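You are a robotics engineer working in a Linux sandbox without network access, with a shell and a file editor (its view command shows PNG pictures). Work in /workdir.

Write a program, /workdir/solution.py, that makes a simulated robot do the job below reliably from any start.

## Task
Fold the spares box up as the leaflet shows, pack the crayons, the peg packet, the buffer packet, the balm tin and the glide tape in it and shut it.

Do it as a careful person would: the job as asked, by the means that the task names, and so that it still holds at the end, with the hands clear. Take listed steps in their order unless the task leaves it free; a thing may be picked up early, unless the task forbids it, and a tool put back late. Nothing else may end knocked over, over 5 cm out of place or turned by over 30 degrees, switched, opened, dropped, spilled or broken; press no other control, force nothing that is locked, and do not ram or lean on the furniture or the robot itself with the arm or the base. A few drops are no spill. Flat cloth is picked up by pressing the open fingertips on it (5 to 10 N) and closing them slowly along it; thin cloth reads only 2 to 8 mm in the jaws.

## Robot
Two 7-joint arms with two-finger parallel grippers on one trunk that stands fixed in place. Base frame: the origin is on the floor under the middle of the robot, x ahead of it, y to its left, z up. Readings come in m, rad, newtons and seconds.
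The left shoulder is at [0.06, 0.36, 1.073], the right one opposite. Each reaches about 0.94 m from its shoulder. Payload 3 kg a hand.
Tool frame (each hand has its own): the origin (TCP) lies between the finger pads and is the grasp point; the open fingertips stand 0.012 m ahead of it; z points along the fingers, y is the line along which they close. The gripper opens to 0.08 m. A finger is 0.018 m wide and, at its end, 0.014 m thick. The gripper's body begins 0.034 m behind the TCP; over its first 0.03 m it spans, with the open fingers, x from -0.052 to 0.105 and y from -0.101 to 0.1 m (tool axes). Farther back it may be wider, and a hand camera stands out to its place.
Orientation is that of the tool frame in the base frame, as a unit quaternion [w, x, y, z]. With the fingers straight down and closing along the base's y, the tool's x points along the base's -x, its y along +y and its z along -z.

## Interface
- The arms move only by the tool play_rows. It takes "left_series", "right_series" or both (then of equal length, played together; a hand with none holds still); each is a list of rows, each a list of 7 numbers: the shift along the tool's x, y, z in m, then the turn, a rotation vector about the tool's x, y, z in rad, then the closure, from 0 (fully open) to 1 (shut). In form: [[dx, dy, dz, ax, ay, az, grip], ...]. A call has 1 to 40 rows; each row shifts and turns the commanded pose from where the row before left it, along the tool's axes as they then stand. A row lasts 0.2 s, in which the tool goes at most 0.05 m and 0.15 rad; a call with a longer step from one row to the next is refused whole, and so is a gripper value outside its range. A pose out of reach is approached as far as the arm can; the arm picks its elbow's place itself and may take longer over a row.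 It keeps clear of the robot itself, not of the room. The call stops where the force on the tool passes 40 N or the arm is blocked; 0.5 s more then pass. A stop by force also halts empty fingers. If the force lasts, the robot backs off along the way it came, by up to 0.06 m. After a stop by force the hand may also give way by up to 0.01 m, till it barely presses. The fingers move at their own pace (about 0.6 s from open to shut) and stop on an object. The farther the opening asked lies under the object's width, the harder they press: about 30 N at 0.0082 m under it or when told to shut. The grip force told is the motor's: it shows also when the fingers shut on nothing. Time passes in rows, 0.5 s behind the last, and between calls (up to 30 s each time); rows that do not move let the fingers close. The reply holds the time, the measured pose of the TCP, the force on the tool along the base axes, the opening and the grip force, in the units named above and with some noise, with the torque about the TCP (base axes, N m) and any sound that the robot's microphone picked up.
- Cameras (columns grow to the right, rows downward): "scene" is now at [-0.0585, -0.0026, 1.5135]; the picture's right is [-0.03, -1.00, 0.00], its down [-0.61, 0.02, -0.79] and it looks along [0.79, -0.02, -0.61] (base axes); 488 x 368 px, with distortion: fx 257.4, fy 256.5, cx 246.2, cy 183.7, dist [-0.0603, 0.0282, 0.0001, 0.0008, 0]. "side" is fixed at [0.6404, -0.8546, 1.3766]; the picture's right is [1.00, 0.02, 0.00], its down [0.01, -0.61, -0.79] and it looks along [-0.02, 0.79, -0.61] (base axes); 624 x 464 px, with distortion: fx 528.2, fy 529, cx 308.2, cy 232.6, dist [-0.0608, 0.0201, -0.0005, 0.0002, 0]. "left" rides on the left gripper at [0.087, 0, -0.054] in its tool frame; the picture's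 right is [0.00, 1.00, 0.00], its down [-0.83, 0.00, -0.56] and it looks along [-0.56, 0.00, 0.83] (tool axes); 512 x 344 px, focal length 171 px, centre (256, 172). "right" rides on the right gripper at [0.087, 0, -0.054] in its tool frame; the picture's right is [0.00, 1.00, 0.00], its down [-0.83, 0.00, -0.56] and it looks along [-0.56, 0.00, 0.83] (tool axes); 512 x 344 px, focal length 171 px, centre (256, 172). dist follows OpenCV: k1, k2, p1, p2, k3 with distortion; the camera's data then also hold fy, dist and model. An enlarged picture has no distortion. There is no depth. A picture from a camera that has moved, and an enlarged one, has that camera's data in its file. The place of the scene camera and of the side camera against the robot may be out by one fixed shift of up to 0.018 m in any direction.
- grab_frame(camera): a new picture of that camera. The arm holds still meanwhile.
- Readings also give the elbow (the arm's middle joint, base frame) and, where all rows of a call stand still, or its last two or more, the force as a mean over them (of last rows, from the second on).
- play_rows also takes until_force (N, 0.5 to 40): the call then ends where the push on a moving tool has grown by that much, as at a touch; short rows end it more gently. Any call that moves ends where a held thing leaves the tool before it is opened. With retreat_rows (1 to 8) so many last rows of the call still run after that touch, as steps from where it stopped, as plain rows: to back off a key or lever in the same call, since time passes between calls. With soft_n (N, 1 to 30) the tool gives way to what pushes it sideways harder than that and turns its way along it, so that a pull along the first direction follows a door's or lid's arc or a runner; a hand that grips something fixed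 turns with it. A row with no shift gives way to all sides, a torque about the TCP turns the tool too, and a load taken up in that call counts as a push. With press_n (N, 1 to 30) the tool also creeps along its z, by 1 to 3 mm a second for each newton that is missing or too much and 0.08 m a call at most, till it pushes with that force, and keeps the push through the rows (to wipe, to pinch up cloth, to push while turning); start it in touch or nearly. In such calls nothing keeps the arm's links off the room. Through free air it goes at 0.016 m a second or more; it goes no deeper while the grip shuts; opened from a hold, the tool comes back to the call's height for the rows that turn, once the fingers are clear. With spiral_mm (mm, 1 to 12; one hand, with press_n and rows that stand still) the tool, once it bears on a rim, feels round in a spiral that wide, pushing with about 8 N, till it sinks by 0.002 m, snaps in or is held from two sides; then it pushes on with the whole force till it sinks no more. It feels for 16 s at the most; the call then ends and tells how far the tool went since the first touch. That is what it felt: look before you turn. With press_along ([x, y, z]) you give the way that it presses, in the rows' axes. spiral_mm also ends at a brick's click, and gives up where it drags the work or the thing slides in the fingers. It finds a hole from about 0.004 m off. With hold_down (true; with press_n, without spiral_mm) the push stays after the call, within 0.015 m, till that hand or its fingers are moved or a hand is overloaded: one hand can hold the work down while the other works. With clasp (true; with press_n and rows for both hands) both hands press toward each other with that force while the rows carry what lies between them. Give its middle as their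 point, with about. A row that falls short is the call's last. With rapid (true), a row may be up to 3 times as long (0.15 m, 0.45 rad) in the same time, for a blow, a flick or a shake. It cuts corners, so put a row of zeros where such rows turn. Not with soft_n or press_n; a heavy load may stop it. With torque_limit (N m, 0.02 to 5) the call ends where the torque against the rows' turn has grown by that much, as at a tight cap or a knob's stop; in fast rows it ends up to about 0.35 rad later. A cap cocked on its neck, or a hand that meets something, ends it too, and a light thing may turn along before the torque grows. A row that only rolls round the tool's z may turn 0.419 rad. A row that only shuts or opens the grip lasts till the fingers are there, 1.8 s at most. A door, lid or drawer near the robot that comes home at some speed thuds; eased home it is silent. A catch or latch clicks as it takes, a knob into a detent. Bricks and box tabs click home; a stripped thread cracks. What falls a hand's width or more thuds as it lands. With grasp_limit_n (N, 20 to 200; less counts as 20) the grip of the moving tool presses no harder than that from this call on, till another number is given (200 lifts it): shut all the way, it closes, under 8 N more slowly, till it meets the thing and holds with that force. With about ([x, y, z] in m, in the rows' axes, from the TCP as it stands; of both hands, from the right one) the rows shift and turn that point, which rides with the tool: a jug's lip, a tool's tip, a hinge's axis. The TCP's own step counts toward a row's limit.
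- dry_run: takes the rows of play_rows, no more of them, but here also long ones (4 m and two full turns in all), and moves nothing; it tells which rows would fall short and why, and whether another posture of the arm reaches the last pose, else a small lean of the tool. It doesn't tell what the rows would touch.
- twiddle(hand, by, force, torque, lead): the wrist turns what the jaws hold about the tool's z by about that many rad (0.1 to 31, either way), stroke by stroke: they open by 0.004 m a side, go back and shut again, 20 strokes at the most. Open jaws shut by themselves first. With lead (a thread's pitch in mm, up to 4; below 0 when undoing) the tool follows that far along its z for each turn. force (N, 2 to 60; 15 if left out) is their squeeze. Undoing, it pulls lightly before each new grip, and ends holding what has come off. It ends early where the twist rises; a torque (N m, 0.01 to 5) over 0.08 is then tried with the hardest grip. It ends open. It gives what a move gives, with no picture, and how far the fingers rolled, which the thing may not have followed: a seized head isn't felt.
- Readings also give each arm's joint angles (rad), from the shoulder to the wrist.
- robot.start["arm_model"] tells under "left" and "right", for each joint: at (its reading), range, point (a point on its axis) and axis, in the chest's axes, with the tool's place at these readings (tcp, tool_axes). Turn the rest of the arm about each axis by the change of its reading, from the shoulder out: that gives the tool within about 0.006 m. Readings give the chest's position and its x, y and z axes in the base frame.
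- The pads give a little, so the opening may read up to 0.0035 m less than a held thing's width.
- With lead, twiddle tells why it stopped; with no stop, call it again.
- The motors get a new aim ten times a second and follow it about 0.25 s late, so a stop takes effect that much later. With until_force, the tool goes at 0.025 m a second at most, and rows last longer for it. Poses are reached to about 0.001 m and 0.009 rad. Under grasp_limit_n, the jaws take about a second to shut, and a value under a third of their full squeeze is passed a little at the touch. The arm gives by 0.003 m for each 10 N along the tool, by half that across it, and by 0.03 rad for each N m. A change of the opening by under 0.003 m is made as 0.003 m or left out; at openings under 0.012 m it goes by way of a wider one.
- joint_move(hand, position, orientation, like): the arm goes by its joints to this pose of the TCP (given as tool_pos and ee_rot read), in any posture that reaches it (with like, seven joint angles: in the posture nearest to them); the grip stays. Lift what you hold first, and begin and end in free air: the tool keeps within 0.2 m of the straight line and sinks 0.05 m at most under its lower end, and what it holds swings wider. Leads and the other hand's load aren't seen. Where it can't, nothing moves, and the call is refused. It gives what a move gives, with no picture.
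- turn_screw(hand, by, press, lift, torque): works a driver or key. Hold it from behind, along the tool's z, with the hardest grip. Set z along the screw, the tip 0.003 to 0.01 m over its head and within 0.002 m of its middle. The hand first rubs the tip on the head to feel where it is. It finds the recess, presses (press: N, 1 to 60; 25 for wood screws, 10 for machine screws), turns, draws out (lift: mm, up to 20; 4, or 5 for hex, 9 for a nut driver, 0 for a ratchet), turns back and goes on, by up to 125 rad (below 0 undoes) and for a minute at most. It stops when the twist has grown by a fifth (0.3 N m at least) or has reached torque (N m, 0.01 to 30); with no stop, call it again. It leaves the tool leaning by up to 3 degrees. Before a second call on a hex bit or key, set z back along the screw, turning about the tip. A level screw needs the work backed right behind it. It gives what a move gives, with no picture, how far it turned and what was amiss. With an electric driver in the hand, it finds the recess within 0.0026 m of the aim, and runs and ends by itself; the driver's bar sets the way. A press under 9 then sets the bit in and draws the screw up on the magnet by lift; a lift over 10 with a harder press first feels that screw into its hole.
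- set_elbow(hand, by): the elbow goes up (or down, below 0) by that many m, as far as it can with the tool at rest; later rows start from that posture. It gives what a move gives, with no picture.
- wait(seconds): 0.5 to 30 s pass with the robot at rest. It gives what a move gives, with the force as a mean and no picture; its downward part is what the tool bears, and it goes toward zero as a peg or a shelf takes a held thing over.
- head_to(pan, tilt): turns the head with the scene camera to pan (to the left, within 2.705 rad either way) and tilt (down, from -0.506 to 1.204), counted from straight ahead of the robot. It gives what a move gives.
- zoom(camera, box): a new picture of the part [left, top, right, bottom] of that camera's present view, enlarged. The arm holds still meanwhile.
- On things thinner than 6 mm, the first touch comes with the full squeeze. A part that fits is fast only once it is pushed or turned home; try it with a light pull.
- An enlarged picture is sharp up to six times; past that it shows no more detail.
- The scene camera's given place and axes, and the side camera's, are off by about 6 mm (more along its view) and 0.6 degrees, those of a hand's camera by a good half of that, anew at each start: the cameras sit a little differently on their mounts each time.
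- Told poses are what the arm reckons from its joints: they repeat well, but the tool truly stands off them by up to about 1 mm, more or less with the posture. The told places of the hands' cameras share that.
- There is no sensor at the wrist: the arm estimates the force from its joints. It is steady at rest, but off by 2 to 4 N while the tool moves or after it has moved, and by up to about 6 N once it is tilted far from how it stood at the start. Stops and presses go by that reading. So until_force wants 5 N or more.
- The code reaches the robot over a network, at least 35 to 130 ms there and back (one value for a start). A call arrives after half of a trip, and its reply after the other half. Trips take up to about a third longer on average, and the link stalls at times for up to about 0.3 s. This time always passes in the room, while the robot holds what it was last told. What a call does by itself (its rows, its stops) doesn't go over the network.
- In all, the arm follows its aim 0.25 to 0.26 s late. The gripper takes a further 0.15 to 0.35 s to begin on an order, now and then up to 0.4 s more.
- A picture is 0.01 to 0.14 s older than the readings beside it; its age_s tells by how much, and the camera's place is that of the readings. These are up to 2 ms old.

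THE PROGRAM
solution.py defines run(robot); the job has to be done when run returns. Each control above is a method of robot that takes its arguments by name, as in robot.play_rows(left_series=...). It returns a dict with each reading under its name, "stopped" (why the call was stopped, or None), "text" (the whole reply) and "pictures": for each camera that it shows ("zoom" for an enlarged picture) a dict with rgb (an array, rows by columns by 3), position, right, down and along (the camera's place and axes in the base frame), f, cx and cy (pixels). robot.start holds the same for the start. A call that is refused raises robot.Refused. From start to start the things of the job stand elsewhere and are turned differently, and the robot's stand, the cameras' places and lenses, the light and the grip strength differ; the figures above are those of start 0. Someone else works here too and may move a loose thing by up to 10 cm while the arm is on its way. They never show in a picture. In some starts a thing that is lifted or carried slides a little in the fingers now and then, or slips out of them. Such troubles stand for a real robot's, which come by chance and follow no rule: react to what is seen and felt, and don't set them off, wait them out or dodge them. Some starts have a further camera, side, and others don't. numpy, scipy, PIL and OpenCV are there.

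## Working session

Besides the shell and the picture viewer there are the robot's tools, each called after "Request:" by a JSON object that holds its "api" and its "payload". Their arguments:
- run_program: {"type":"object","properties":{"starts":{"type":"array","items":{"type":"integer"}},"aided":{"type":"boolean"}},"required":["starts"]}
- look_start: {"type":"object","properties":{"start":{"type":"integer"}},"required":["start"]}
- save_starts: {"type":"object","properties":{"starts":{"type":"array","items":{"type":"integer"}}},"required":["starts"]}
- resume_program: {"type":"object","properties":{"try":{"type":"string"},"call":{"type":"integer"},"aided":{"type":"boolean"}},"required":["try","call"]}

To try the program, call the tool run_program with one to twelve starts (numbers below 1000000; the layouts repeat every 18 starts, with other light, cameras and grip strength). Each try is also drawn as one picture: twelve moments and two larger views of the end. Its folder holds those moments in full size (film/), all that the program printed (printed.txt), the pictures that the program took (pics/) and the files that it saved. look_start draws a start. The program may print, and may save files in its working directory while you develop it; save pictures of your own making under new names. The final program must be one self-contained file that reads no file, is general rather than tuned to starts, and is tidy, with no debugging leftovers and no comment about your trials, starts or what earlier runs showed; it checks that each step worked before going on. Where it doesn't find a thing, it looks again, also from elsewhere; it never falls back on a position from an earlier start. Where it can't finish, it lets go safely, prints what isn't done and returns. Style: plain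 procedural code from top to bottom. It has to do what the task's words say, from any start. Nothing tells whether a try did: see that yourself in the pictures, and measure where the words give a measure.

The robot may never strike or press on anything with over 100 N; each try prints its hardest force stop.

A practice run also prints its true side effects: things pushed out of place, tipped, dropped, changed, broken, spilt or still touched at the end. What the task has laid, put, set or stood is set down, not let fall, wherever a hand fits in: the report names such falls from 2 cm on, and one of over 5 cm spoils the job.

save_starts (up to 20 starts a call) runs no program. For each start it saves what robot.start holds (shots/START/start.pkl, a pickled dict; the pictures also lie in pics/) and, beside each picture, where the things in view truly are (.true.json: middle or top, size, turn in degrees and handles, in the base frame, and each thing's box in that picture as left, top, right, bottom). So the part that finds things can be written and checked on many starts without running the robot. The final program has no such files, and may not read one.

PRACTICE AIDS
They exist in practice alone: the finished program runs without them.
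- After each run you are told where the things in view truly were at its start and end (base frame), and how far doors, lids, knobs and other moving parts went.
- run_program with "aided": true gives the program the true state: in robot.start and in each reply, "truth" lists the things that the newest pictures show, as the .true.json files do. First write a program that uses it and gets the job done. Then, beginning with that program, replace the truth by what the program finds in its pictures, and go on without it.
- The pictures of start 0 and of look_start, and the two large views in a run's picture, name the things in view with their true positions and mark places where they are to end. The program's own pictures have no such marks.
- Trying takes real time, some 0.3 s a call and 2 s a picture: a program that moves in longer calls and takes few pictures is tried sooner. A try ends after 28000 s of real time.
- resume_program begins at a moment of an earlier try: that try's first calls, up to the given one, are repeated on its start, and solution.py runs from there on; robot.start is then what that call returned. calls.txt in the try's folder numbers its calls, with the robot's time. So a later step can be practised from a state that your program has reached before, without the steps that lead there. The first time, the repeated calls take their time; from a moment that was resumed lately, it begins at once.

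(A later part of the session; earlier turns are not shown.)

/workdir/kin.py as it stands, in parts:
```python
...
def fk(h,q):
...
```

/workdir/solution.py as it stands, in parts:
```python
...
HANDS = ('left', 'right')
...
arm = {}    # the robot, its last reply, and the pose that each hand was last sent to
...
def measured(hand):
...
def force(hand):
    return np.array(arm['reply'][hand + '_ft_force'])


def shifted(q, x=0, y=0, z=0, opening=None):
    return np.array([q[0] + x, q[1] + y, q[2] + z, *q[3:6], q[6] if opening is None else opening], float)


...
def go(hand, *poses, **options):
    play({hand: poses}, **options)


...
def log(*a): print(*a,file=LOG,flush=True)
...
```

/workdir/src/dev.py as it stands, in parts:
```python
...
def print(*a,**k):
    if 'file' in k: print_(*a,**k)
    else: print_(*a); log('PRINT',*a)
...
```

```bash
cd /workdir; ./M '^(SEE|PRINT|!.*(click|stopped))' 200 | cut -c1-200 | grep -v -E 'sN=8[0-9] sF=8[0-9] eNf=8[67] eFf=8[67](\(..\))? eNb=(-|8)|sF=2' | head -90
```

```text
== runs/065_start0
SEE #28 True 661/661 0s [693. -82.1 -1.4] err[ 1.6 -1.6 0.3] 
SEE #46 True 566/566 0s [ 605.3 -118.5 0.2] err[ 1.5 -1.9 0.2] in=83
SEE #113 True 526/528 1s [ 603. -119.5 0.4] err[ 1.4 -1.6 0.3] sF=88 eFf=-15 eFb=-17 wF=22 in=80
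SEE #140 True 667/673 2s [ 609.1 -119.8 -3.6] err[ 1.7 -1.9 0.1] sN=86 sF=88 eNf=-11 eFf=-14 eNb=-11 eFb=-17 wF=22 in=86
SEE #154 True 665/668 1s [ 603.6 -120.3 0.5] err[ 1.6 -1.9 0.1] sN=86 sF=88 eNf=-11 eFf=-14 eNb=-11 eFb=-17 wF=22 in=81
!#276 roll_front_wall R z14.2 w28.2 q[ 18 32 0 127 1 21 17] F [-0. -0. 3.] [-1. -2. 1.] h356 stopped in row 3 (right hand): the held thing left the tool
SEE #367 True 489/605 2s [ 575.7 -122.2 -0.3] err[ 1.8 -1.8 0.2] sN=87 sF=89 eNf=86 eFf=87 eNb=79(-3) eFb=79 h1=52(+8) h2=53(-53) h3=64(-64) wF=22 in=53
!#380 roll_front_wall R z54.6 w34.6 q[ 13 25 4 130 10 23 8] F [-1. -0. 4.] [-2. -5. 4.] h357 h263 eFb76 stopped in row 7 (right hand): F at 44 N (the readings are from after the stop)
PRINT Broke off while rolling the front wall in: stopped in row 7 (right hand): F at 44 N (the readings are from after the stop)
SEE #391 True 493/612 2s [ 578.3 -122.9 -0.1] err[ 2. -2. 0.3] sN=87 sF=89 eNf=86 eFf=87 eNb=76(-3) eFb=76(-3) h1=45(+11) h2=56(-56) h3=59(-59) wF=22 in=56
!#404 roll_front_wall R z53.3 w34.2 q[ 16 26 1 129 12 24 6] F [-1. -0. 0.] [-1. -1. 6.] h360 h263 stopped in row 8 (right hand): F at 45 N (the readings are from after the stop)
PRINT Broke off while rolling the front wall in: stopped in row 8 (right hand): F at 45 N (the readings are from after the stop)
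SEE #415 True 493/612 2s [ 581.2 -121.3 -0. ] err[ 1.8 -1.8 0.2] sN=87 sF=89 eNf=86 eFf=87 eNb=69(-3) eFb=70(-3) h1=41(+11) h2=56(-56) h3=61(-61) wF=22 in=59
PRINT Not done: rolling the front wall in did not work
== runs/065_start10
SEE #28 True 645/662 0s [ 700.6 -142.1 12.8] err[ 0.5 -1.4 -0. ] 
SEE #46 True 614/615 0s [ 609.1 -121.7 2.8] err[ 0.3 -1.4 -0.1] in=88
SEE #113 True 500/503 1s [ 604.9 -120.4 1.6] err[ 0.1 -1.7 -0.1] sF=88 eFf=-14(-3) eFb=-16 wF=22 in=84
SEE #140 True 657/662 2s [ 610.9 -120.3 -2.7] err[ 0.3 -1.7 -0.1] sN=85 sF=88 eNf=-8 eFf=-13(-3) eNb=-8 eFb=-16 wF=22 in=90
SEE #154 True 647/651 0s [ 602. -120.4 -0.3] err[ 0.5 -1.6 -0.2] sN=85 sF=88 eNf=-8 eFf=-13 eNb=-8 eFb=-16 wF=22 in=81
SEE #189 True 608/623 2s [ 602.3 -120.3 -0.1] err[ 0.4 -1.7 -0.1] sN=85 sF=88 eNf=87 eFf=88 eNb=-8 eFb=-16 wF=22 in=81
SEE #224 True 613/629 3s [ 601.7 -121.5 -0.4] err[ 0.4 -1.9 -0.2] sN=86 sF=88 eNf=87 eFf=88 eNb=86 eFb=86(-3) wF=22 in=80
SEE #238 True 633/650 0s [ 575.6 -118.2 -0.6] err[ 0.4 -1.6 -0.1] sN=85 sF=88 eNf=87 eFf=88 eNb=86 eFb=86 wF=22 in=54
SEE #262 True 604/617 2s [ 575.2 -117.7 -0.6] err[ 0.4 -1.2 -0.1] sN=85 sF=88 eNf=87 eFf=88 eNb=86(-3) eFb=86 h1=45 wF=22 in=54
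!#285 roll_front_wall R z12.8 w9.3 q[ 18 31 -1 128 1 21 17] F [ 1. 3. 16.] [-9. -4. 23.] h3100 h280 heard: click, click
SEE #294 True 582/612 2s [ 574.2 -121.9 -0.6] err[ 0.9 -1.5 -0. ] sN=89 sF=91 eNf=90 eFf=90 eNb=77(-4) eFb=78(-3) h1=90 h2=80 h3=99 wF=22 in=53
SEE #308 True 585/617 1s [ 596.6 -118.7 -0.3] err[ 0.8 -0.3 -0. ] sN=89 sF=92 eNf=90 eFf=90 eNb=77 eFb=78 h1=90 h2=80 h3=99 wF=22 in=75
SEE #335 True 632/662 2s [ 595.8 -120.3 -0.2] err[ 0.6 -1.3 -0.1] sN=89 sF=92 eNf=90 eFf=90 eNb=77(-3) eFb=78 h1=90 h2=80 h3=99 wF=94 in=75
SEE #363 True 587/621 2s [ 593.9 -117.1 -0.3] err[ 0.5 0.6 -0.1] sN=89 sF=92 eNf=90 eFf=90 eNb=77 eFb=78 h1=90 h2=80 h3=99 wN=93 wF=94 in=73
SEE #377 True 643/675 1s [ 563.7 -120.6 -0.4] err[ 0.9 -0.9 0. ] sN=89 sF=92 eNf=90 eFf=90 eNb=77(-3) eFb=78 h1=90 h2=80 h3=99 wN=93 wF=94 in=42
SEE #404 True 582/615 2s [ 563.3 -120.9 -0.4] err[ 1.1 -0.7 -0.1] sN=89 sF=92 eNf=90 eFf=90 eNb=77 eFb=78 h1=90 h2=80 h3=99 fl=84 wN=93 wF=94 in=42
!#486 put>take R z35.8 w39.9 q[-4 44 0 97 0 39 -4] F [-1. 0. 0.] [-0. 1. -1.] stopped in row 3 (right hand): the held thing left the tool
PRINT Broke off while packing the balm tin: stopped in row 3 (right hand): the held thing left the tool
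SEE #545 True 581/617 1s [ 563.3 -121.3 -0.4] err[ 1. -1. -0.1] sN=89 sF=92 eNf=90 eFf=90 eNb=77 eFb=78 h1=90 h2=80 h3=99 fl=84 wN=93 wF=94 in=42
SEE #571 True 617/771 2s [ 568.1 -116.9 -2.4] err[-0.2 0.9 -0. ] sN=89 sF=89 eNf=90 eFf=90 eNb=78(+3) eFb=79 h1=90 h2=80 h3=99 h4=2(+92) h5=28(+55) fl=84(+5) wN=93 wF=94 in=47
SEE #581 True 638/789 1s [ 648. -122.7 -2.4] err[ 0.5 -1. -0.1] sN=90 sF=89 eNf=90 eFf=90 eNb=78 eFb=79 h1=90(+4) h2=80 h3=99 h4=3(+92) h5=26(+57) fl=84(+5) wN=93 wF=94 in=127
== runs/065_start17
SEE #28 True 634/672 0s [ 723.2 -139.8 12.1] err[-0.7 -1.5 0. ] 
SEE #46 True 615/615 0s [ 607.6 -121.9 2.8] err[-0.4 -1.2 -0. ] in=88
SEE #113 True 505/507 1s [ 604.5 -120.7 1.6] err[-0.3 -1. -0.1] sF=88 eFf=-15 eFb=-18 wF=21 in=84
SEE #140 True 630/637 2s [ 609.7 -122.1 -3.3] err[-0.6 -1.1 0.1] sN=84 sF=88 eNf=-5 eFf=-15(-3) eNb=-5 eFb=-18 wF=21 in=90
SEE #154 True 630/633 0s [ 598.5 -119.7 0.2] err[-0.2 -1. 0.1] sN=84 sF=88 eNf=-5 eFf=-15 eNb=-5 eFb=-18 wF=21 in=78
SEE #262 True 574/582 2s [ 571.8 -118.1 0.1] err[-0.5 0.2 -0. ] sN=84 sF=88 eNf=86(-3) eFf=86(-4) eNb=86(-3) eFb=87(-3) h1=46 wF=21(-3) in=52
!#276 roll_front_wall R z14.0 w28.1 q[ 18 31 0 127 0 21 18] F [-2. 1. 6.] [ 1. 2. -0.] h357 sF91 stopped in row 3 (right hand): the held thing left the tool
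!#288 roll_front_wall R z9.9 w9.2 q[ 18 32 -1 128 1 20 17] F [-1. -0. 2.] [1. 0. 2.] stopped in row 1 (right hand): F at 41 N (the readings are from after the stop)
!#289 roll_front_wall R z9.9 w9.2 q[ 18 32 -1 128 1 20 17] F [-2. -1. 3.] [ 1. -0. 0.] stopped in row 7 (right hand): the force on the tool changed by as much as was asked
!#290 roll_front_wall R z10.1 w9.2 q[ 18 32 -1 128 1 20 16] F [-1. -1. 2.] [-0. 2. 0.] stopped in row 7 (right hand): the force on the tool changed by as much as was asked
!#291 roll_front_wall R z10.1 w9.2 q[ 18 32 -1 128 1 20 16] F [-3. -1. 2.] [-0. 1. 5.] eFb77 stopped in row 7 (right hand): the force on the tool changed by as much as was asked
SEE #363 True 530/629 2s [ 568.5 -118.5 0.1] err[-0.4 -1. 0.1] sN=92 sF=92 eNf=90(-6) eFf=90(-7) eNb=70(-3) eFb=81 h1=90 h2=70(-70) h3=109(-109) wF=21 in=48
!#376 roll_front_wall R z54.6 w33.6 q[ 16 25 2 131 12 23 7] F [-0. 1. 2.] [-0. -0. 3.] h358 h262 eFf89 eNf88 stopped in row 7 (right hand): F at 46 N (the readings are from after the stop)
PRINT Broke off while rolling the front wall in: stopped in row 7 (right hand): F at 46 N (the readings are from after the stop)
SEE #387 True 485/588 2s [ 569.6 -118.3 -0.2] err[-0.6 -1.5 -0.1] sN=85 sF=89 eNf=87(-3) eFf=86(-4) eNb=70(-3) eFb=81 h1=46(+44) h2=56(-56) h3=59(-59) wF=21 in=49
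!#400 roll_front_wall R z53.7 w33.8 q[ 18 25 0 130 15 23 4] F [-0. 1. 3.] [1. 3. 4.] h360 h262 eNf90 stopped in row 7 (right hand): F at 43 N (the readings are from after the stop)
PRINT Broke off while rolling the front wall in: stopped in row 7 (right hand): F at 43 N (the readings are from after the stop)
SEE #411 True 490/594 2s [ 572.6 -118.1 -0.2] err[-0.2 -1.3 0. ] sN=85 sF=89 eNf=86(-3) eFf=86(-4) eNb=70(-3) eFb=80 h1=42(+11) h2=56(-56) h3=61(-61) wF=21 in=53
PRINT Not done: rolling the front wall in did not work
== runs/065_start3
SEE #28 True 654/669 0s [704.1 -97.4 10. ] err[ 0.3 -1.5 0.2] 
SEE #46 True 617/618 0s [ 607.9 -119.5 2.6] err[ 0. -1.2 0.1] in=87
SEE #113 True 515/517 1s [ 602.9 -120.3 1. ] err[ 0. -1.4 0.1] sF=88 eFf=-14(-3) eFb=-16 wF=22 in=82
SEE #140 True 658/664 2s [ 608.6 -120.7 -2.8] err[ 0.2 -1.6 0.2] sN=85 sF=88 eNf=-8 eFf=-14(-3) eNb=-8 eFb=-16 wF=22 in=88
!#271 roll_front_wall R z13.2 w9.4 q[ 18 31 -1 128 1 21 16] F [ 0. 3. 15.] [-9. -5. 22.] h280 heard: click, click
SEE #280 True 604/633 2s [ 572.1 -122.8 0.4] err[ 0.3 -1.2 0.2] sN=90 sF=90 eNf=90(-4) eFf=90(-4) eNb=77 eFb=80 h1=90 h2=80 h3=99 wF=22 in=51
SEE #294 True 670/699 1s [ 596. -120. 0.4] err[ 0.3 -1.1 0.2] sN=90 sF=90 eNf=90(-4) eFf=90(-4) eNb=77 eFb=80 h1=90 h2=80 h3=99 wF=22 in=75
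!#314 fold_far>rise L z148.5 w0.0 q[ 9 39 8 87 14 58 -172] F [-0. 0. 1.] [-0. 1. 4.] stopped in row 4 (right hand): F at 162 N (the readings are from after the stop)
PRINT Broke off while folding the far wing: stopped in row 4 (right hand): F at 162 N (the readings are from after the stop)
SEE #322 True 451/463 4s [ 529. -125.3 -18. ] err[-1.2 -1.4 -0. ] sN=90(-22) sF=90 eNf=90(-4) eFf=90(-4) eNb=77(+7) eFb=80(-3) h1=90(-3) h2=80 h3=99 wF=92 in=8
SEE #336 True 460/577 1s [ 596.5 -119.9 0.2] err[ 0.4 -1.4 0.1] sN=90(-22) sF=90 eNf=90(-3) eFf=90(-4) eNb=77(-3) eFb=80(-3) h1=90(-3) h2=80 h3=99 wF=92 in=76
SEE #364 True 568/694 2s [ 598.4 -119. 0.8] err[ 0.4 -1.1 0.2] sN=90(-22) sF=90 eNf=90(-3) eFf=90(-4) eNb=77 eFb=80 h1=90 h2=80 h3=99 wN=93 wF=92 in=77
SEE #378 True 537/661 1s [ 563.2 -119.6 0.1] err[ 0.2 -0.4 0.1] sN=90(-22) sF=91 eNf=90(-3) eFf=90(-4) eNb=77 eFb=80 h1=90 h2=80 h3=99 wN=93 wF=92 in=42
SEE #405 True 547/672 2s [ 563.1 -121.3 0.3] err[ 1. -1.5 0.3] sN=90(-23) sF=91 eNf=90(-3) eFf=90(-4) eNb=77(-3) eFb=80 h1=90 h2=80 h3=99 fl=82 wN=93 wF=92 in=42
!#487 put>take R z35.4 w42.5 q[-2 45 -1 95 1 40 -3] F [-1. 0. -0.] [-2. 2. 0.] stopped in row 3 (right hand): the held thing left the tool
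PRINT Broke off while packing the balm tin: stopped in row 3 (right hand): the held thing left the tool
PRINT Broke off while packing the glide tape: the glide tape is not where it was
PRINT Broke off while packing the glide tape: a pose is out of reach
PRINT Broke off while packing the glide tape: a pose is out of reach
PRINT Broke off while packing the glide tape: a pose is out of reach
PRINT Broke off while packing the glide tape: a pose is out of reach
PRINT Broke off while packing the glide tape: a pose is out of reach
PRINT Not done: the glide tape is not in the box
```

```bash
cd /workdir && ./N 065_start3 295 316 200; grep -A3 'def fold_near_side' runs/058_start4/solution.py; ls runs/065_start3/film; sed -n '310,318p' runs/065_start3/calls.txt | cut -c1-200; grep -n 'def \|^[A-Z]' kin.py
```

```text
.#295 park>hover L z247.4 w79.9 q[-32 -26 34 153 18 51 -13] F [-0 0 0] [-1 1 0] 
.#296 hover>grip R z208.3 w69.6 q[11 21 -2 104 3 66 8] F [-0 -0 0] [-1 1 0] 
.#297 hold>hover R z147.6 w69.6 q[40 30 2 105 -20 34 57] F [0 0 -0] [0 0 0] 
.#298 fold_far_wing>hold R z16.6 w69.6 q[41 46 0 102 -25 23 63] F [-0 -0 0] [-1 1 0] 
.#299 fold_far_wing>hold R z8.0 w69.6 q[41 47 -1 101 -25 23 63] F [0 -0 0] [-1 1 -0] 
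.#300 fold_far_wing>hold R z5.1 w69.8 q[42 47 -1 101 -25 22 63] F [0 -0 0] [0 0 12] 
.#301 fold_far_wing>hold R z5.0 w69.8 q[42 47 -1 101 -25 22 63] F [0 -0 0] [0 -2 19] 
.#302 fold_far_wing>hold R z5.0 w69.8 q[42 47 -1 101 -25 22 63] F [0 -0 0] [1 1 19] 
.#303 hover>grip L z247.7 w0.0 q[-32 -26 34 153 18 51 -12] F [-1 -0 0] [-0 -0 21] 
.#304 fold_far>hover L z148.5 w0.0 q[1 45 18 79 4 61 -167] F [-0 1 0] [0 0 21] 
.#305 fold_far_wing>fold_far L z15.6 w0.0 q[3 58 16 76 4 51 -170] F [1 0 0] [0 0 21] 
.#306 fold_far_wing>fold_far L z28.0 w0.0 q[2 51 17 88 4 46 -169] F [6 2 1] [0 -0 20] wF69
.#307 fold_far_wing>fold_far L z19.2 w0.0 q[8 46 11 98 14 41 -174] F [3 4 3] [-0 -0 21] wF150
.#308 fold_far>crease_for L z17.1 w0.0 q[10 46 9 98 16 41 -175] F [3 4 3] [0 0 20] wF155
.#309 fold_far>crease_for L z17.1 w0.0 q[10 46 9 98 16 41 -175] F [3 3 3] [0 -0 21] 
.#310 fold_far>crease_for L z17.1 w0.0 q[10 46 9 98 16 41 -175] F [3 3 3] [0 -0 21] 
.#311 crease_for>wait F [3 3 3] [0 -0 21] 
.#312 fold_far_wing>fold_far L z25.8 w0.0 q[9 50 8 88 14 47 -175] F [0 0 0] [-0 -0 21] wF92
.#313 fold_far_wing>fold_far L z25.9 w0.0 q[9 51 8 86 13 48 -174] F [0 1 0] [0 -0 20] 
!#314 fold_far>rise L z148.5 w0.0 q[9 39 8 87 14 58 -172] F [-0 0 1] [-0 1 4] stopped in row 4 (right hand): F at 162 N (the readings are from after the stop)
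PRINT Broke off while folding the far wing: stopped in row 4 (right hand): F at 162 N (the readings are from after the stop)
.#315 back_off>grip R z5.1 w79.7 q[42 47 -1 100 -25 23 63] F [-0 0 1] [-0 1 3] 
.#316 back_off R z57.3 w79.7 q[42 39 0 106 -24 25 63] F [-0 0 1] [1 0 -2] 
def fold_near_side():
    park('right')
    fold_near('near side', 'left', np.array([-96, 30, 1.5]), 51.5, 152, (48, -10), ('right', (25, -30), (8, 0), 180, 70))

00_0s.png
01_38s.png
02_74s.png
03_117s.png
04_167s.png
05_239s.png
06_387s.png
07_530s.png
08_693s.png
09_811s.png
10_948s.png
11_1076s.png
310 632.0 s play_rows
311 640.6 s wait
312 643.4 s play_rows
313 644.2 s play_rows
314 646.1 s play_rows
315 647.4 s play_rows
316 650.2 s play_rows
317 655.7 s play_rows
318 657.8 s joint_move
4:ST=pickle.load(open('/workdir/shots/2/start.pkl','rb')); AM=ST['arm_model']
5:CH=np.array([0,0,1.073])
6:DOWN=np.diag([-1.,1,-1])
7:def rot(ax,deg):
10:def rod(a,t):
12:M={h:{k:np.array(v,float) for k,v in AM[h].items()} for h in AM}
15:def fk(h,q):
24:def ik(h,p,R,q0=None,it=100):
37:def tilt(az,t,yaw=0):
```

```bash
cd /workdir && sed -n 15,24p kin.py; python3 - <<'E'
from kin import *
np.set_printoptions(precision=0,suppress=True)
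for h,q in (('left',[9,51,8,86,13,48,-174]),('left',[9,39,8,87,14,58,-172]),('right',[42,47,-1,101,-25,22,63])):
    r=fk(h,np.radians(q)); print(h,[np.round(np.array(x)*1000).tolist() for x in (r[0],r[2])] if len(r)>2 else r)
E
grep -l 'near side: stopped' runs/*/log.txt; grep -E '^SEE|PRINT' runs/058_start2/log.txt | cut -c1-150 | head -9; ls runs/065_start3/pics | wc -l;  ls runs/065_start3/pics | sed -n '1,60p' | tr '\n' ' '
```

```text
def fk(h,q):
    m=M[h]; R=np.eye(3); t=np.zeros(3); P=[];A=[]
    for i in range(7):
        P.append(R@m['point'][i]+t); A.append(R@m['axis'][i])
        Ri=rod(m['axis'][i],q[i]-m['at'][i]); t=R@(m['point'][i]-Ri@m['point'][i])+t; R=R@Ri
    p=R@m['tcp']+t
    P=np.array(P);A=np.array(A)
    J=np.vstack([np.cross(A,p-P).T,A.T])
    return p+CH,R@m['tool_axes'].T,J,P+CH
def ik(h,p,R,q0=None,it=100):
left [[719.0, 140.0, 778.0], [[-220.0, -291.0, -174.0, -432.0, -7.0, -216.0, -0.0], [-659.0, 46.0, -641.0, 64.0, -92.0, -0.0, 0.0], [-0.0, -685.0, 89.0, -393.0, 25.0, -62.0, 0.0], [0.0, 156.0, -768.0, 242.0, -646.0, 72.0, 133.0], [0.0, 988.0, 122.0, 964.0, 243.0, 963.0, 248.0], [-1000.0, 0.0, -629.0, -108.0, 724.0, -259.0, 960.0]]]
left [[722.0, 132.0, 905.0], [[-228.0, -166.0, -194.0, -364.0, -15.0, -215.0, -0.0], [-662.0, 26.0, -619.0, 59.0, -123.0, 6.0, 0.0], [-0.0, -689.0, 77.0, -435.0, 36.0, -66.0, 0.0], [0.0, 156.0, -622.0, 262.0, -770.0, 113.0, 125.0], [0.0, 988.0, 99.0, 961.0, 263.0, 953.0, 267.0], [-1000.0, 0.0, -777.0, -88.0, 582.0, -281.0, 956.0]]]
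right [[574.0, 89.0, 757.0], [[-449.0, -234.0, -461.0, -350.0, 4.0, -64.0, 0.0], [514.0, -211.0, 522.0, -315.0, -2.0, -185.0, 0.0], [0.0, -683.0, -8.0, -396.0, 1.0, -110.0, 0.0], [0.0, -669.0, 543.0, -660.0, 405.0, -866.0, 265.0], [0.0, 743.0, 490.0, 751.0, 342.0, 442.0, 6.0], [1000.0, 0.0, 682.0, -13.0, -848.0, -235.0, -964.0]]]
runs/058_start2/log.txt
SEE #32 True 613/643 1s [ 696.7 -125.8    1.5] err[-0.3 -1.3 -0.1] 
SEE #48 True 561/561 0s [ 604.5 -121.2    0.8] err[-0.3 -0.7 -0.2]  in=84
SEE #70 True 501/502 2s [ 614.  -120.4    2.8] err[-0.1 -0.9 -0.2] sF=24 wF=21 in=94
SEE #86 True 491/492 1s [ 603.6 -121.1    0.8] err[-0.1 -0.8 -0.2] sF=24 wF=21 in=83
SEE #110 True 494/497 2s [ 601.5 -121.2    0.7] err[-0.5 -1.2 -0.2] sF=88 eNf=-0(+7) eFf=-14(-5) eFb=-16 wF=21 in=82
PRINT Broke off while folding the near side: stopped in row 34 (right hand): the force on the tool passed its limit at 40 N (the readings are from aft
PRINT The left hand is hindered: a pose is out of reach
SEE #133 True 616/623 1s [ 612.4 -117.    -1.8] err[-0.5 -1.  -0.2] sN=69 sF=88 eFf=-14(-4) eFb=-16 wF=21 in=92
SEE #147 True 608/609 1s [ 599.8 -120.    -0.3] err[-0.6 -0.7 -0.2] sN=69 sF=88 eFf=-14 eFb=-16 wF=21 in=80
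154
000_left.json 000_left.png 000_right.json 000_right.png 000_scene.json 000_scene.png 000_side.json 000_side.png 003_left.json 003_left.png 004_right.json 004_right.png 008_left.json 008_left.png 010_left.json 010_left.png 013_left.json 013_left.png 015_left.json 015_left.png 021_right.json 021_right.png 023_right.json 023_right.png 026_right.json 026_right.png 028_right.json 028_right.png 033_left.json 033_left.png 034_right.json 034_right.png 057_left.json 057_left.png 058_right.json 058_right.png 087_left.json 087_left.png 088_right.json 088_right.png 108_left.json 108_left.png 109_right.json 109_right.png 140_left.json 140_left.png 141_right.json 141_right.png 171_left.json 171_left.png 172_right.json 172_right.png 210_left.json 210_left.png 211_right.json 211_right.png 249_left.json 249_left.png 250_right.json 250_right.png 
```

```bash
cd /workdir && python3 - <<'E'
from kin import *
np.set_printoptions(precision=0,suppress=True)
def segd(P,Q):
    a=np.vstack([np.linspace(P[i],P[i+1],12) for i in range(len(P)-1)]); b=np.vstack([np.linspace(Q[i],Q[i+1],12) for i in range(len(Q)-1)])
    d=np.linalg.norm(a[:,None]-b[None],axis=2); i,j=np.unravel_index(d.argmin(),d.shape); return d.min()*1000,a[i]*1000,b[j]*1000
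r=fk('right',np.radians([42,47,-1,101,-25,22,63])); Q=np.vstack([r[3],r[0]]); print((Q*1000).round().tolist())
for q in ([1,45,18,79,4,61,-167],[9,51,8,86,13,48,-174],[9,39,8,87,14,58,-172]):
    l=fk('left',np.radians(q)); P=np.vstack([l[3],l[0]]); print((P*1000).round().tolist()); print(segd(P[:-1],Q[:-1]))
E
./R 065_start3 'folding the far wing' vis <<'E'
pass
E
cat >> solution.py <<'E'
def dev_run():
    arm.update(left=np.array([0,0,0,0,0,-180.,0]),right=np.zeros(7)); arm.update({h:measured(h) for h in HANDS})
    for i in range(8):
        try: go('left',shifted(arm['left'],z=16),step=4)
        except Failed as e: log('F',e)
        arm['robot'].grab_frame(camera='scene')
        t=D['T']['spares box'][1]; log('BOX',t['centre'],t['yaw'],force('left'),force('right'))
E
```

```text
[[60.0, -360.0, 1073.0], [60.0, -360.0, 1073.0], [232.0, -205.0, 1289.0], [274.0, -169.0, 1228.0], [482.0, 9.0, 946.0], [482.0, 9.0, 946.0], [548.0, 89.0, 854.0], [574.0, 89.0, 757.0]]
[[60.0, 360.0, 1073.0], [60.0, 360.0, 1073.0], [283.0, 356.0, 1296.0], [338.0, 330.0, 1241.0], [688.0, 212.0, 1107.0], [688.0, 212.0, 1107.0], [760.0, 165.0, 998.0], [748.0, 140.0, 902.0]]
(np.float64(268.0956020932651), array([760., 165., 998.]), array([548.,  89., 854.]))
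[[60.0, 360.0, 1073.0], [60.0, 360.0, 1073.0], [303.0, 322.0, 1272.0], [352.0, 302.0, 1208.0], [659.0, 200.0, 987.0], [659.0, 200.0, 987.0], [732.0, 165.0, 874.0], [719.0, 140.0, 778.0]]
(np.float64(190.7390935254815), array([699., 181., 925.]), array([548.,  89., 854.]))
[[60.0, 360.0, 1073.0], [60.0, 360.0, 1073.0], [256.0, 329.0, 1319.0], [317.0, 308.0, 1267.0], [661.0, 200.0, 1110.0], [661.0, 200.0, 1110.0], [734.0, 159.0, 1000.0], [722.0, 132.0, 905.0]]
(np.float64(247.1201631833558), array([ 734.,  159., 1000.]), array([548.,  89., 854.]))
065_start3 280
```

Request:
{"api": "resume_program", "payload": {"try": "065_start3", "call": 313, "aided": true}}

```text
start 3: the program ran to its end; ended at 656 s after 16 calls; force stops 0; side effects: spares box lid is still touched; picture: runs/066_start3/film.png
truly, at the start (base frame, m): spares box middle [0.704, -0.096, 0.741], turned 10.0 degrees; crayons middle [0.773, 0.361, 0.749], turned -9.0 degrees; spares box inside top [0.703, -0.094, 0.743], turned 10.0 degrees; peg packet middle [0.825, 0.271, 0.75], turned -44.0 degrees; buffer packet middle [0.599, -0.388, 0.749], turned -117.0 degrees; balm tin middle [0.735, -0.393, 0.75], turned -52.0 degrees; glide tape middle [0.938, -0.289, 0.749], turned -115.0 degrees; spares box lid flap middle [0.648, 0.221, 0.741], turned to 0.0 degrees (shut 90.0, open 0.0); spares box lid middle [0.666, 0.12, 0.741], turned to 0.0 degrees (shut 90.0, open 0.0); spares box left front ear middle [0.603, -0.228, 0.741], turned to -0.0 degrees (shut 90.0, open 0.0); spares box left lid wing middle [0.555, 0.104, 0.741], turned to 0.0 degrees (shut 90.0, open 0.0); spares box right lid wing middle [0.776, 0.142, 0.741], turned to 0.0 degrees (shut 90.0,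 open 0.0); spares box back wall middle [0.684, 0.015, 0.741], turned to -0.0 degrees (shut 90.0, open 0.0); spares box inner wall middle [0.733, -0.263, 0.741], turned to -0.0 degrees (shut 90.0, open 0.0); spares box wall top middle [0.728, -0.235, 0.741], turned to -0.0 degrees (shut 90.0, open 0.0); spares box front wall middle [0.723, -0.207, 0.741], turned to -0.0 degrees (shut 90.0, open 0.0)
truly, at the end (base frame, m): spares box middle [0.53, -0.123, 0.742], turned -18.0 degrees; crayons middle [0.773, 0.361, 0.749], turned -9.0 degrees; spares box inside top [0.531, -0.122, 0.743], turned -18.0 degrees; peg packet middle [0.825, 0.271, 0.75], turned -44.0 degrees; buffer packet middle [0.599, -0.388, 0.749], turned -117.0 degrees; balm tin middle [0.735, -0.393, 0.75], turned -52.0 degrees; glide tape middle [0.938, -0.289, 0.749], turned -115.0 degrees; spares box lid middle [0.598, 0.085, 0.741], turned to 0.4 degrees (shut 90.0, open 0.0); spares box left lid wing middle [0.493, 0.123, 0.742], turned to 0.1 degrees (shut 90.0, open 0.0); spares box back wall middle [0.565, -0.017, 0.742], turned to -0.5 degrees (shut 90.0, open 0.0); spares box lid flap middle [0.63, 0.183, 0.742], turned to 1.4 degrees (shut 90.0, open 0.0); spares box right lid wing middle [0.686, 0.06, 0.761], turned to 92.4 degrees (shut 90.0, open 0.0); spares box left back ear middle [0.493, -0.017, 0.767], turned to 77.0 degrees (shut 90.0, open 0.0); spares box right back ear middle [0.622, -0.06, 0.767], turned to 79.6 degrees (shut 90.0, open 0.0); spares box left side middle [0.438, -0.093, 0.767], turned to 90.3 degrees (shut 90.0, open 0.0); spares box right side middle [0.622, -0.153, 0.767], turned to 90.3 degrees (shut 90.0, open 0.0)
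truly, parts that move: spares box lid flap turns from 90 (shut) to 0 (open) degrees: 0 at the start, 0 to 1.4 on the way, 1.4 at the end; spares box lid turns from 90 (shut) to 0 (open) degrees: 0 at the start, 0 to 2.2 on the way, 0.4 at the end; spares box left front ear turns from 90 (shut) to 0 (open) degrees: -0 at the start, -20.3 to 146.5 on the way, 89.6 at the end; spares box left lid wing turns from 90 (shut) to 0 (open) degrees: 0 at the start, 0 to 0.1 on the way, 0.1 at the end; spares box right lid wing turns from 90 (shut) to 0 (open) degrees: 0 at the start, 0 to 155.1 on the way, 92.4 at the end; spares box back wall turns from 90 (shut) to 0 (open) degrees: -0 at the start, -1 to 1 on the way, -0.5 at the end; spares box inner wall turns from 90 (shut) to 0 (open) degrees: -0 at the start, -0 to 110.1 on the way, 98.6 at the end; spares box wall top turns from 90 (shut) to 0 (open) degrees: -0 at the start, -0.1 to 98 on the way, 80.4 at the end
```

```bash
cd /workdir && cut -c1-170 runs/066_start3/log.txt | sed 's/  */ /g'; ls runs/066_start3/pics | tr '\n' ' '; grep 'far wing #' runs/065_start3/log.txt | cut -c1-60
```

```text
.#281 L z42.3 w0.0 q[ 9 50 8 86 13 49 -174] F [ 0. 0. -0.] [ 0. -0. 21.] wF92 eNb77 eFb80 sN90 sF90
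BOX [0.596, -0.119, 0.742] 0.0 [ 0.1 0.3 -0.5] [ 0. -0.2 20.6]
.#283 L z57.8 w0.0 q[ 9 48 9 87 13 50 -174] F [ 0. 2. -0.] [ 0. -0. 21.] 
BOX [0.596, -0.119, 0.742] 0.0 [ 0.2 1.6 -0.3] [ 0. -0.4 20.6]
.#285 L z73.7 w0.0 q[ 8 46 9 87 13 52 -173] F [ 0. -0. -0.] [ 0. -0. 21.] 
BOX [0.596, -0.119, 0.742] 0.0 [ 0.3 -0.2 -0.1] [ 0. -0.3 20.7]
.#287 L z89.6 w0.0 q[ 8 44 9 88 13 53 -173] F [ 2. 2. -1.] [ 0. -0. 20.] 
BOX [0.596, -0.119, 0.742] 0.0 [ 1.6 1.8 -1. ] [ 0. -0.1 20.3]
.#289 L z105.2 w0.0 q[ 8 43 9 88 12 54 -172] F [-0. 1. 0.] [ 1. 2. 18.] 
BOX [0.53, -0.123, 0.742] -18.0 [-0.4 1.1 0.2] [ 1.3 1.7 17.8]
.#291 L z121.3 w0.0 q[ 9 41 8 88 14 56 -173] F [0. 1. 0.] [ 0. 1. 18.] 
BOX [0.53, -0.123, 0.742] -18.0 [0.4 1. 0.1] [ 0.2 1.2 18.5]
.#293 L z137.2 w0.0 q[ 9 40 8 88 13 57 -172] F [1. 1. 0.] [ 1. 2. 18.] 
BOX [0.53, -0.123, 0.742] -18.0 [0.7 1.3 0.3] [ 0.7 1.7 17.9]
.#295 L z153.3 w0.0 q[ 8 38 8 88 13 58 -172] F [1. 0. 0.] [ 0. 2. 18.] 
BOX [0.53, -0.123, 0.742] -18.0 [1.4 0.3 0.2] [ 0.1 1.7 18.2]
363_scene.json 363_scene.png 365_scene.json 365_scene.png 367_scene.json 367_scene.png 369_scene.json 369_scene.png 371_scene.json 371_scene.png 373_scene.json 373_scene.png 375_scene.json 375_scene.png 377_scene.json 377_scene.png STEP folding the far wing #280 STATE ({'floor': 0.0, 'front 
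```

```bash
cd /workdir && ./N 065_start10 546 568 190; echo; ./N 064_start4 535 556 190 | grep -E 'L z'; echo;  ./N 065_start0 271 290 150;  echo; ./N 065_start17 272 292 150
```

```text
.#546 hover>grip R z208.0 w59.7 q[8 16 2 112 1 63 9] F [-2 2 1] [-2 2 1] 
.#547 shut_lid>hover R z147.7 w59.7 q[-25 15 32 133 52 42 -126] F [-2 1 0] [0 3 -3] 
.#548 shut_box>shut_lid R z66.1 w59.7 q[-25 28 33 131 52 32 -132] F [-1 1 1] [2 3 1] 
.#549 shut_box>shut_lid R z44.5 w59.7 q[-24 32 32 130 52 30 -134] F [-1 2 1] [-0 4 2] 
.#550 hover>grip L z208.4 w0.0 q[20 22 2 103 4 66 20] F [-1 1 1] [0 4 2] 
.#551 shut_lid>hover L z148.1 w0.0 q[9 0 4 151 89 34 -157] F [-1 -1 0] [0 3 3] 
.#552 shut_box>shut_lid L z-22.5 w0.0 q[12 31 0 139 113 39 -188] F [-1 -0 1] [-0 4 3] 
.#553 shut_box>shut_lid L z-22.2 w0.0 q[15 31 2 138 117 36 -188] F [-1 5 0] [-0 1 4] 
.#554 shut_box>shut_lid L z119.9 w0.0 q[18 9 7 144 103 28 -162] F [-1 2 -2] [1 2 5] h527
.#555 shut_box>shut_lid L z116.8 w0.0 q[33 32 7 109 62 28 -106] F [-1 0 0] [1 3 0] 
.#556 shut_box>shut_lid L z90.9 w0.0 q[40 36 1 107 50 27 -93] F [-1 1 2] [1 3 0] 
.#557 shut_box>shut_lid R z66.0 w59.7 q[-26 28 32 131 51 34 -133] F [-1 1 2] [1 4 -1] 
.#558 shut_box>shut_lid L z74.8 w0.0 q[45 38 -4 105 42 28 -84] F [-1 1 1] [1 4 -1] 
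.#559 shut_box>shut_lid R z65.5 w59.7 q[-24 29 34 131 53 31 -131] F [-1 1 1] [-0 2 2] 
.#560 shut_box>shut_lid L z68.8 w0.0 q[45 39 -4 104 42 28 -84] R z61.6 w59.7 q[-24 29 33 131 53 31 -132] F [-2 1 2] [-0 1 -1] 
.#561 shut_box>shut_lid R z140.6 w59.7 q[-30 15 32 133 49 44 -128] F [-2 1 2] [1 4 -2] h42
.#562 shut_box>shut_lid L z50.1 w0.0 q[44 41 -2 103 43 27 -85] F [-0 0 2] [2 4 -2] 
.#563 shut_lid>wait F [-0 0 1] [2 4 -2] 
.#564 shut_box>shut_lid L z64.6 w0.0 q[44 39 -3 104 42 28 -85] F [-0 -0 -2] [2 4 -2] 
.#565 shut_lid>rise L z148.1 w0.0 q[48 30 -8 106 38 34 -79] F [-0 0 -1] [1 3 -2] 
.#566 hover>grip R z141.4 w79.8 q[-30 15 32 133 49 44 -128] F [-1 0 -1] [1 3 -2] 
.#568 hover>grip L z147.8 w80.1 q[48 30 -8 106 38 34 -79] F [-0 0 0] [-1 2 -0] 

.#539 hover>grip L z208.3 w0.0 q[20 23 2 103 4 66 20] F [-1 2 -1] [-4 -2 8] 
.#540 shut_lid>hover L z148.1 w0.0 q[18 -1 -5 152 89 34 -157] F [0 1 -0] [-3 -3 6] 
.#541 shut_box>shut_lid L z-22.2 w0.0 q[17 31 -5 140 114 41 -187] F [2 2 -0] [-4 -3 8] 
.#542 shut_box>shut_lid L z-22.3 w0.0 q[19 31 -3 138 118 38 -187] F [0 6 -1] [-3 -3 6] 
.#543 shut_box>shut_lid L z119.9 w0.0 q[23 8 2 145 103 29 -161] F [0 2 -1] [-2 -4 3] h516
.#544 shut_box>shut_lid L z124.9 w0.0 q[35 31 4 109 67 30 -109] F [-1 3 2] [-1 -2 1] h543 h490
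.#545 shut_box>shut_lid L z91.4 w0.0 q[43 36 -2 106 52 29 -94] F [1 2 2] [-1 -2 2] h561
.#547 shut_box>shut_lid L z75.6 w0.0 q[47 38 -7 104 45 30 -85] F [-0 1 2] [-1 -1 0] h574 eNb90
.#549 shut_box>shut_lid L z71.5 w0.0 q[47 39 -6 104 45 30 -85] R z61.0 w60.0 q[-24 30 34 130 52 31 -131] F [-2 2 4] [-3 -4 1] h577
.#551 shut_box>shut_lid L z53.4 w0.0 q[48 41 -7 103 47 29 -87] F [-4 0 7] [-4 -2 -0] h592 fl88
.#553 shut_box>shut_lid L z65.3 w0.0 q[48 40 -8 103 46 30 -86] F [-1 2 -2] [-4 -3 -0] h487
.#554 shut_lid>rise L z147.7 w0.0 q[50 31 -11 106 40 36 -79] F [1 2 -2] [-2 -3 -1] 

.#271 roll_front_wall>hover R z148.2 w33.8 q[0 11 1 133 20 38 -16] F [0 1 14] [-1 -1 1] eNb83 sF90
.#272 roll_front_wall R z46.5 w33.8 q[-1 25 3 132 25 26 -22] F [-1 0 14] [-1 -2 1] 
.#273 roll_front_wall R z87.1 w33.6 q[7 19 4 132 23 28 -10] F [-1 1 14] [-0 -2 1] h182
.#274 roll_front_wall R z54.5 w33.4 q[10 25 6 129 23 23 -5] F [-0 0 13] [-2 -5 7] h273 h310 h190 eNf91
.#275 roll_front_wall R z15.4 w34.3 q[19 32 -1 127 1 22 18] F [-0 1 13] [0 -1 4] h348 h298
!#276 roll_front_wall R z14.2 w28.2 q[18 32 0 127 1 21 17] F [-0 -0 3] [-1 -2 1] h356 stopped in row 3 (right hand): the held thing left the tool
.#277 roll_front_wall R z13.0 w24.8 q[18 32 0 127 1 21 17] F [-1 -0 3] [-2 2 4] h362 eFb84
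.#278 roll_front_wall R z13.1 w23.2 q[17 32 0 127 1 21 16] F [-0 -2 3] [0 1 2] h367 h294 eFb81 eNb79
.#279 roll_front_wall R z13.9 w20.4 q[17 32 1 127 1 21 16] F [0 -1 5] [-3 -3 7] h379 h285
.#280 roll_front_wall R z14.0 w16.6 q[17 32 0 127 1 21 16] F [-2 -0 6] [-2 -2 6] h394 h275
.#281 roll_front_wall R z13.5 w9.4 q[17 32 -1 127 1 21 16] F [-1 0 6] [2 -4 6] h3110 h270
.#282 roll_front_wall R z13.1 w9.4 q[17 32 -1 127 1 21 16] F [-2 -1 4] [-2 -5 4] 
.#283 roll_front_wall R z13.1 w9.4 q[17 32 -1 127 1 22 16] F [-2 -1 4] [-6 -6 13] 
.#284 roll_front_wall R z13.0 w9.4 q[17 32 -1 127 1 21 16] F [-1 -1 4] [-8 -6 18] 
.#285 roll_front_wall R z12.8 w9.4 q[17 32 -1 127 1 21 16] F [-1 -1 4] [-9 -7 22] 
.#286 roll_front_wall R z11.5 w9.4 q[17 32 -1 127 1 21 16] F [-1 -1 4] [-8 -7 24] 
.#287 roll_front_wall R z10.2 w9.4 q[17 32 -1 127 1 21 16] F [-1 -1 4] [-9 -7 27] 
.#288 roll_front_wall R z10.2 w9.4 q[17 32 -1 127 1 21 16] F [-1 -1 3] [-11 -7 30] 
.#289 roll_front_wall R z10.7 w9.4 q[17 32 0 127 1 21 16] F [-2 -2 6] [1 -3 -1] 
.#290 roll_front_wall R z10.5 w9.4 q[17 32 0 127 1 21 16] F [-2 -1 6] [-4 -4 9] 

.#272 roll_front_wall R z46.9 w34.0 q[-2 24 4 133 25 25 -21] F [1 1 18] [0 1 0] 
.#273 roll_front_wall R z86.4 w33.8 q[6 19 5 133 22 27 -9] F [0 4 18] [1 -1 -2] h183
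.#274 roll_front_wall R z54.5 w33.8 q[10 25 7 130 23 23 -5] F [-1 1 17] [1 -1 3] h273 h311 h190 eFf91 eNf90
.#275 roll_front_wall R z15.7 w35.0 q[19 31 0 127 0 21 18] F [-0 2 16] [1 -2 5] h348 h298
!#276 roll_front_wall R z14.0 w28.1 q[18 31 0 127 0 21 18] F [-2 1 6] [1 2 -0] h357 sF91 stopped in row 3 (right hand): the held thing left the tool
.#277 roll_front_wall R z13.4 w24.2 q[17 31 0 128 1 21 17] F [-2 1 6] [-1 5 4] h363
.#278 roll_front_wall R z13.4 w22.8 q[17 31 1 128 1 20 16] F [-1 1 6] [-0 3 2] h368 h293 eFb80 eNb81
.#279 roll_front_wall R z14.0 w20.9 q[17 31 1 128 1 20 16] F [-2 -1 7] [-0 1 5] h376 h287
.#280 roll_front_wall R z14.1 w18.2 q[17 31 0 128 1 21 16] F [-1 -0 5] [-2 -0 5] h388 h279
.#281 roll_front_wall R z13.8 w14.5 q[17 31 0 128 1 21 16] F [-1 1 6] [0 0 6] h3100 h272
.#282 roll_front_wall R z13.6 w9.2 q[17 31 0 128 1 21 16] F [-1 1 5] [-2 -2 6] h3110 h270
.#283 roll_front_wall R z13.2 w9.2 q[18 31 -1 128 1 21 17] F [-2 -0 7] [-1 -3 4] 
.#284 roll_front_wall R z13.2 w9.2 q[18 31 -1 128 1 21 17] F [-1 -0 6] [-4 -4 13] 
.#285 roll_front_wall R z13.2 w9.2 q[18 31 -1 128 1 20 17] F [-1 -1 6] [-6 -4 18] 
.#286 roll_front_wall R z12.3 w9.2 q[18 31 -1 128 1 20 17] F [-1 -0 6] [-8 -4 21] 
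.#287 roll_front_wall R z11.7 w9.2 q[18 31 -1 128 1 20 17] F [-1 -0 6] [-6 -3 22] 
!#288 roll_front_wall R z9.9 w9.2 q[18 32 -1 128 1 20 17] F [-1 -0 2] [1 0 2] stopped in row 1 (right hand): F at 41 N (the readings are from after th
!#289 roll_front_wall R z9.9 w9.2 q[18 32 -1 128 1 20 17] F [-2 -1 3] [1 -0 0] stopped in row 7 (right hand): the force on the tool changed by as much
!#290 roll_front_wall R z10.1 w9.2 q[18 32 -1 128 1 20 16] F [-1 -1 2] [-0 2 0] stopped in row 7 (right hand): the force on the tool changed by as muc
!#291 roll_front_wall R z10.1 w9.2 q[18 32 -1 128 1 20 16] F [-3 -1 2] [-0 1 5] eFb77 stopped in row 7 (right hand): the force on the tool changed by 
.#292 roll_front_wall R z10.9 w9.2 q[18 31 -1 127 1 22 17] F [-1 0 3] [0 0 0] 
```

```bash
cd /workdir && ./N 065_start10 270 289 150 | sed 's/roll_front_wall//; s/q\[[^]]*\]//'; echo;  ./N 065_start3 256 273 150| sed 's/roll_front_wall//; s/q\[[^]]*\]//';  echo; ./N 065_start0 264 271 150| sed 's/roll_front_wall//; s/q\[[^]]*\]//'; ./N 065_start0 291 306 150| sed 's/roll_front_wall//; s/q\[[^]]*\]//'; grep -E '^SEE' runs/065_start{0,3}/log.txt | grep 'h1=4[56] '; grep -h 'STEP rolling' runs/065_start{0,17}/log.txt | cut -c1-60
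```

```text
.#270 hover>grip R z248.5 w33.6  F [-0 0 16] [1 0 0] sN89
.#271 >hover R z148.3 w33.6  F [-2 1 16] [1 3 -1] 
.#272  R z46.3 w33.6  F [-2 2 16] [0 2 -2] eFb84 eNb84
.#273  R z86.8 w33.6  F [-2 3 16] [0 0 -1] h181
.#274  R z54.0 w33.3  F [-1 2 16] [-4 -1 7] h271 h311 h190 eNf90
.#275  R z15.0 w33.9  F [-2 2 16] [0 4 4] h348 h298
.#276  R z12.9 w28.5  F [-1 2 16] [-1 4 2] h357
.#277  R z12.5 w24.0  F [-2 2 16] [-1 5 5] h363
.#278  R z13.4 w21.6  F [-1 1 16] [0 6 4] h374 h289
.#279  R z13.7 w18.0  F [-0 3 16] [-2 0 5] h389 h278 eFb81 eNb80
.#280  R z13.7 w13.8  F [-0 3 16] [-1 -2 5] h3102 h270
.#281  R z13.4 w9.9  F [-2 4 17] [0 -3 4] h3110
.#282  R z13.3 w9.3  F [-3 4 18] [-1 -4 5] h3103 h277
.#283  R z13.3 w9.3  F [0 3 16] [-5 -4 14] 
.#284  R z13.2 w9.3  F [0 3 16] [-7 -4 19] 
!#285  R z12.8 w9.3  F [1 3 16] [-9 -4 23] h3100 h280 heard: click, click
.#286  R z12.7 w30.3  F [-1 4 17] [-1 1 0] 
.#287  R z70.5 w30.3  F [-0 3 16] [1 2 -1] 

.#256 hover>grip R z248.2 w35.0  F [1 0 16] [0 1 0] eNb83
.#257 >hover R z148.1 w35.0  F [0 0 16] [-1 0 1] 
.#258  R z47.3 w35.0  F [-0 1 16] [-1 1 0] sF90
.#259  R z86.9 w34.8  F [-0 3 16] [-0 -2 0] eFb84 h182
.#260  R z54.9 w34.8  F [0 1 16] [-1 -2 6] h271 h311 h190 eNf91
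.#261  R z15.7 w33.1  F [-0 2 15] [-0 1 6] h349 h298
.#262  R z13.9 w27.6  F [-0 2 15] [1 0 3] h357
.#263  R z13.8 w24.0  F [-0 2 15] [-2 3 4] h362
.#264  R z14.2 w22.1  F [-0 1 15] [-1 6 3] h370 h292 eNb81
.#265  R z14.5 w19.0  F [1 2 15] [-2 1 7] h385 h281 eFb82
.#266  R z14.4 w15.6  F [1 2 15] [-3 -2 7] h397 h273
.#267  R z14.0 w9.8  F [-0 5 17] [-1 -8 7] h3110 h269
.#268  R z13.6 w9.4  F [-1 4 15] [-2 -2 4] h3102 h278
.#269  R z13.5 w9.4  F [-0 4 15] [-6 -4 13] 
.#270  R z13.4 w9.4  F [0 4 15] [-8 -5 18] 
!#271  R z13.2 w9.4  F [0 3 15] [-9 -5 22] h280 heard: click, click
.#272  R z12.7 w30.5  F [-1 4 16] [-1 0 -1] h399
.#273  R z70.3 w30.5  F [-0 4 15] [-1 1 -1] 

.#264 hold>hover L z180.1 w79.6  F [2 -1 0] [1 -1 -0] 
.#265 >hold L z61.8 w79.6  F [-1 -0 -0] [-1 -1 -0] 
.#266 >hold L z53.1 w79.6  F [-1 -1 -1] [-1 -1 -0] 
.#267 >hold L z48.5 w78.4  F [-1 -0 9] [-1 -1 -0] 
.#268 >hold L z47.4 w77.8  F [-0 0 12] [-1 -1 -0] 
.#269 >hold L z46.8 w77.5  F [-1 -0 15] [-1 -1 -0] eFb87
.#270 hover>grip R z247.7 w33.8  F [-1 0 15] [1 -0 -0] 
.#271 >hover R z148.2 w33.8  F [0 1 14] [-1 -1 1] eNb83 sF90
.#291  R z10.5 w9.4  F [-1 -1 5] [-5 -4 11] 
.#292  R z10.4 w9.4  F [-1 -1 5] [-7 -5 16] 
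.#293  R z10.4 w9.4  F [-1 -1 5] [-9 -5 20] 
.#294  R z10.3 w9.4  F [-0 -2 5] [-11 -6 26] 
.#295  R z10.3 w9.4  F [-0 -2 5] [-13 -7 30] 
.#296  R z10.8 w9.4  F [-2 -1 5] [1 -4 -2] 
.#297  R z10.3 w9.2  F [-1 -1 4] [-3 -4 7] 
.#298  R z10.3 w9.2  F [-1 -1 4] [-5 -4 12] 
.#299  R z10.3 w9.2  F [-1 -1 4] [-6 -5 17] 
.#300  R z10.3 w9.2  F [-0 -1 4] [-8 -6 21] 
.#301  R z10.3 w9.4  F [-0 -1 4] [-8 -6 25] 
.#302  R z10.3 w9.4  F [0 -1 3] [-9 -7 30] 
.#303  R z10.6 w9.2  F [-3 -0 5] [-0 -3 -0] 
.#304  R z10.4 w9.2  F [-2 -0 4] [-1 -3 7] 
.#305  R z10.4 w9.2  F [-1 -0 4] [-3 -4 12] 
.#306  R z10.4 w9.2  F [-1 -0 4] [-5 -4 16] 
runs/065_start0/log.txt:SEE #262 True 612/620 2s [ 576.6 -120.2    0.3] err[ 1.6 -1.5  0.2] sN=86 sF=88 eNf=86 eFf=87 eNb=85 eFb=87 h1=45 wF=22 in=54
runs/065_start3/log.txt:SEE #248 True 609/624 2s [ 574.3 -119.9    0.2] err[ 0.2 -1.2  0.1] sN=85 sF=88 eNf=87 eFf=87 eNb=86 eFb=87 h1=45 wF=22 in=53
STEP rolling the front wall in #262 STATE ({'floor': 0.0, 'f
STEP rolling the front wall in #262 STATE ({'floor': 0.0, 'f
```

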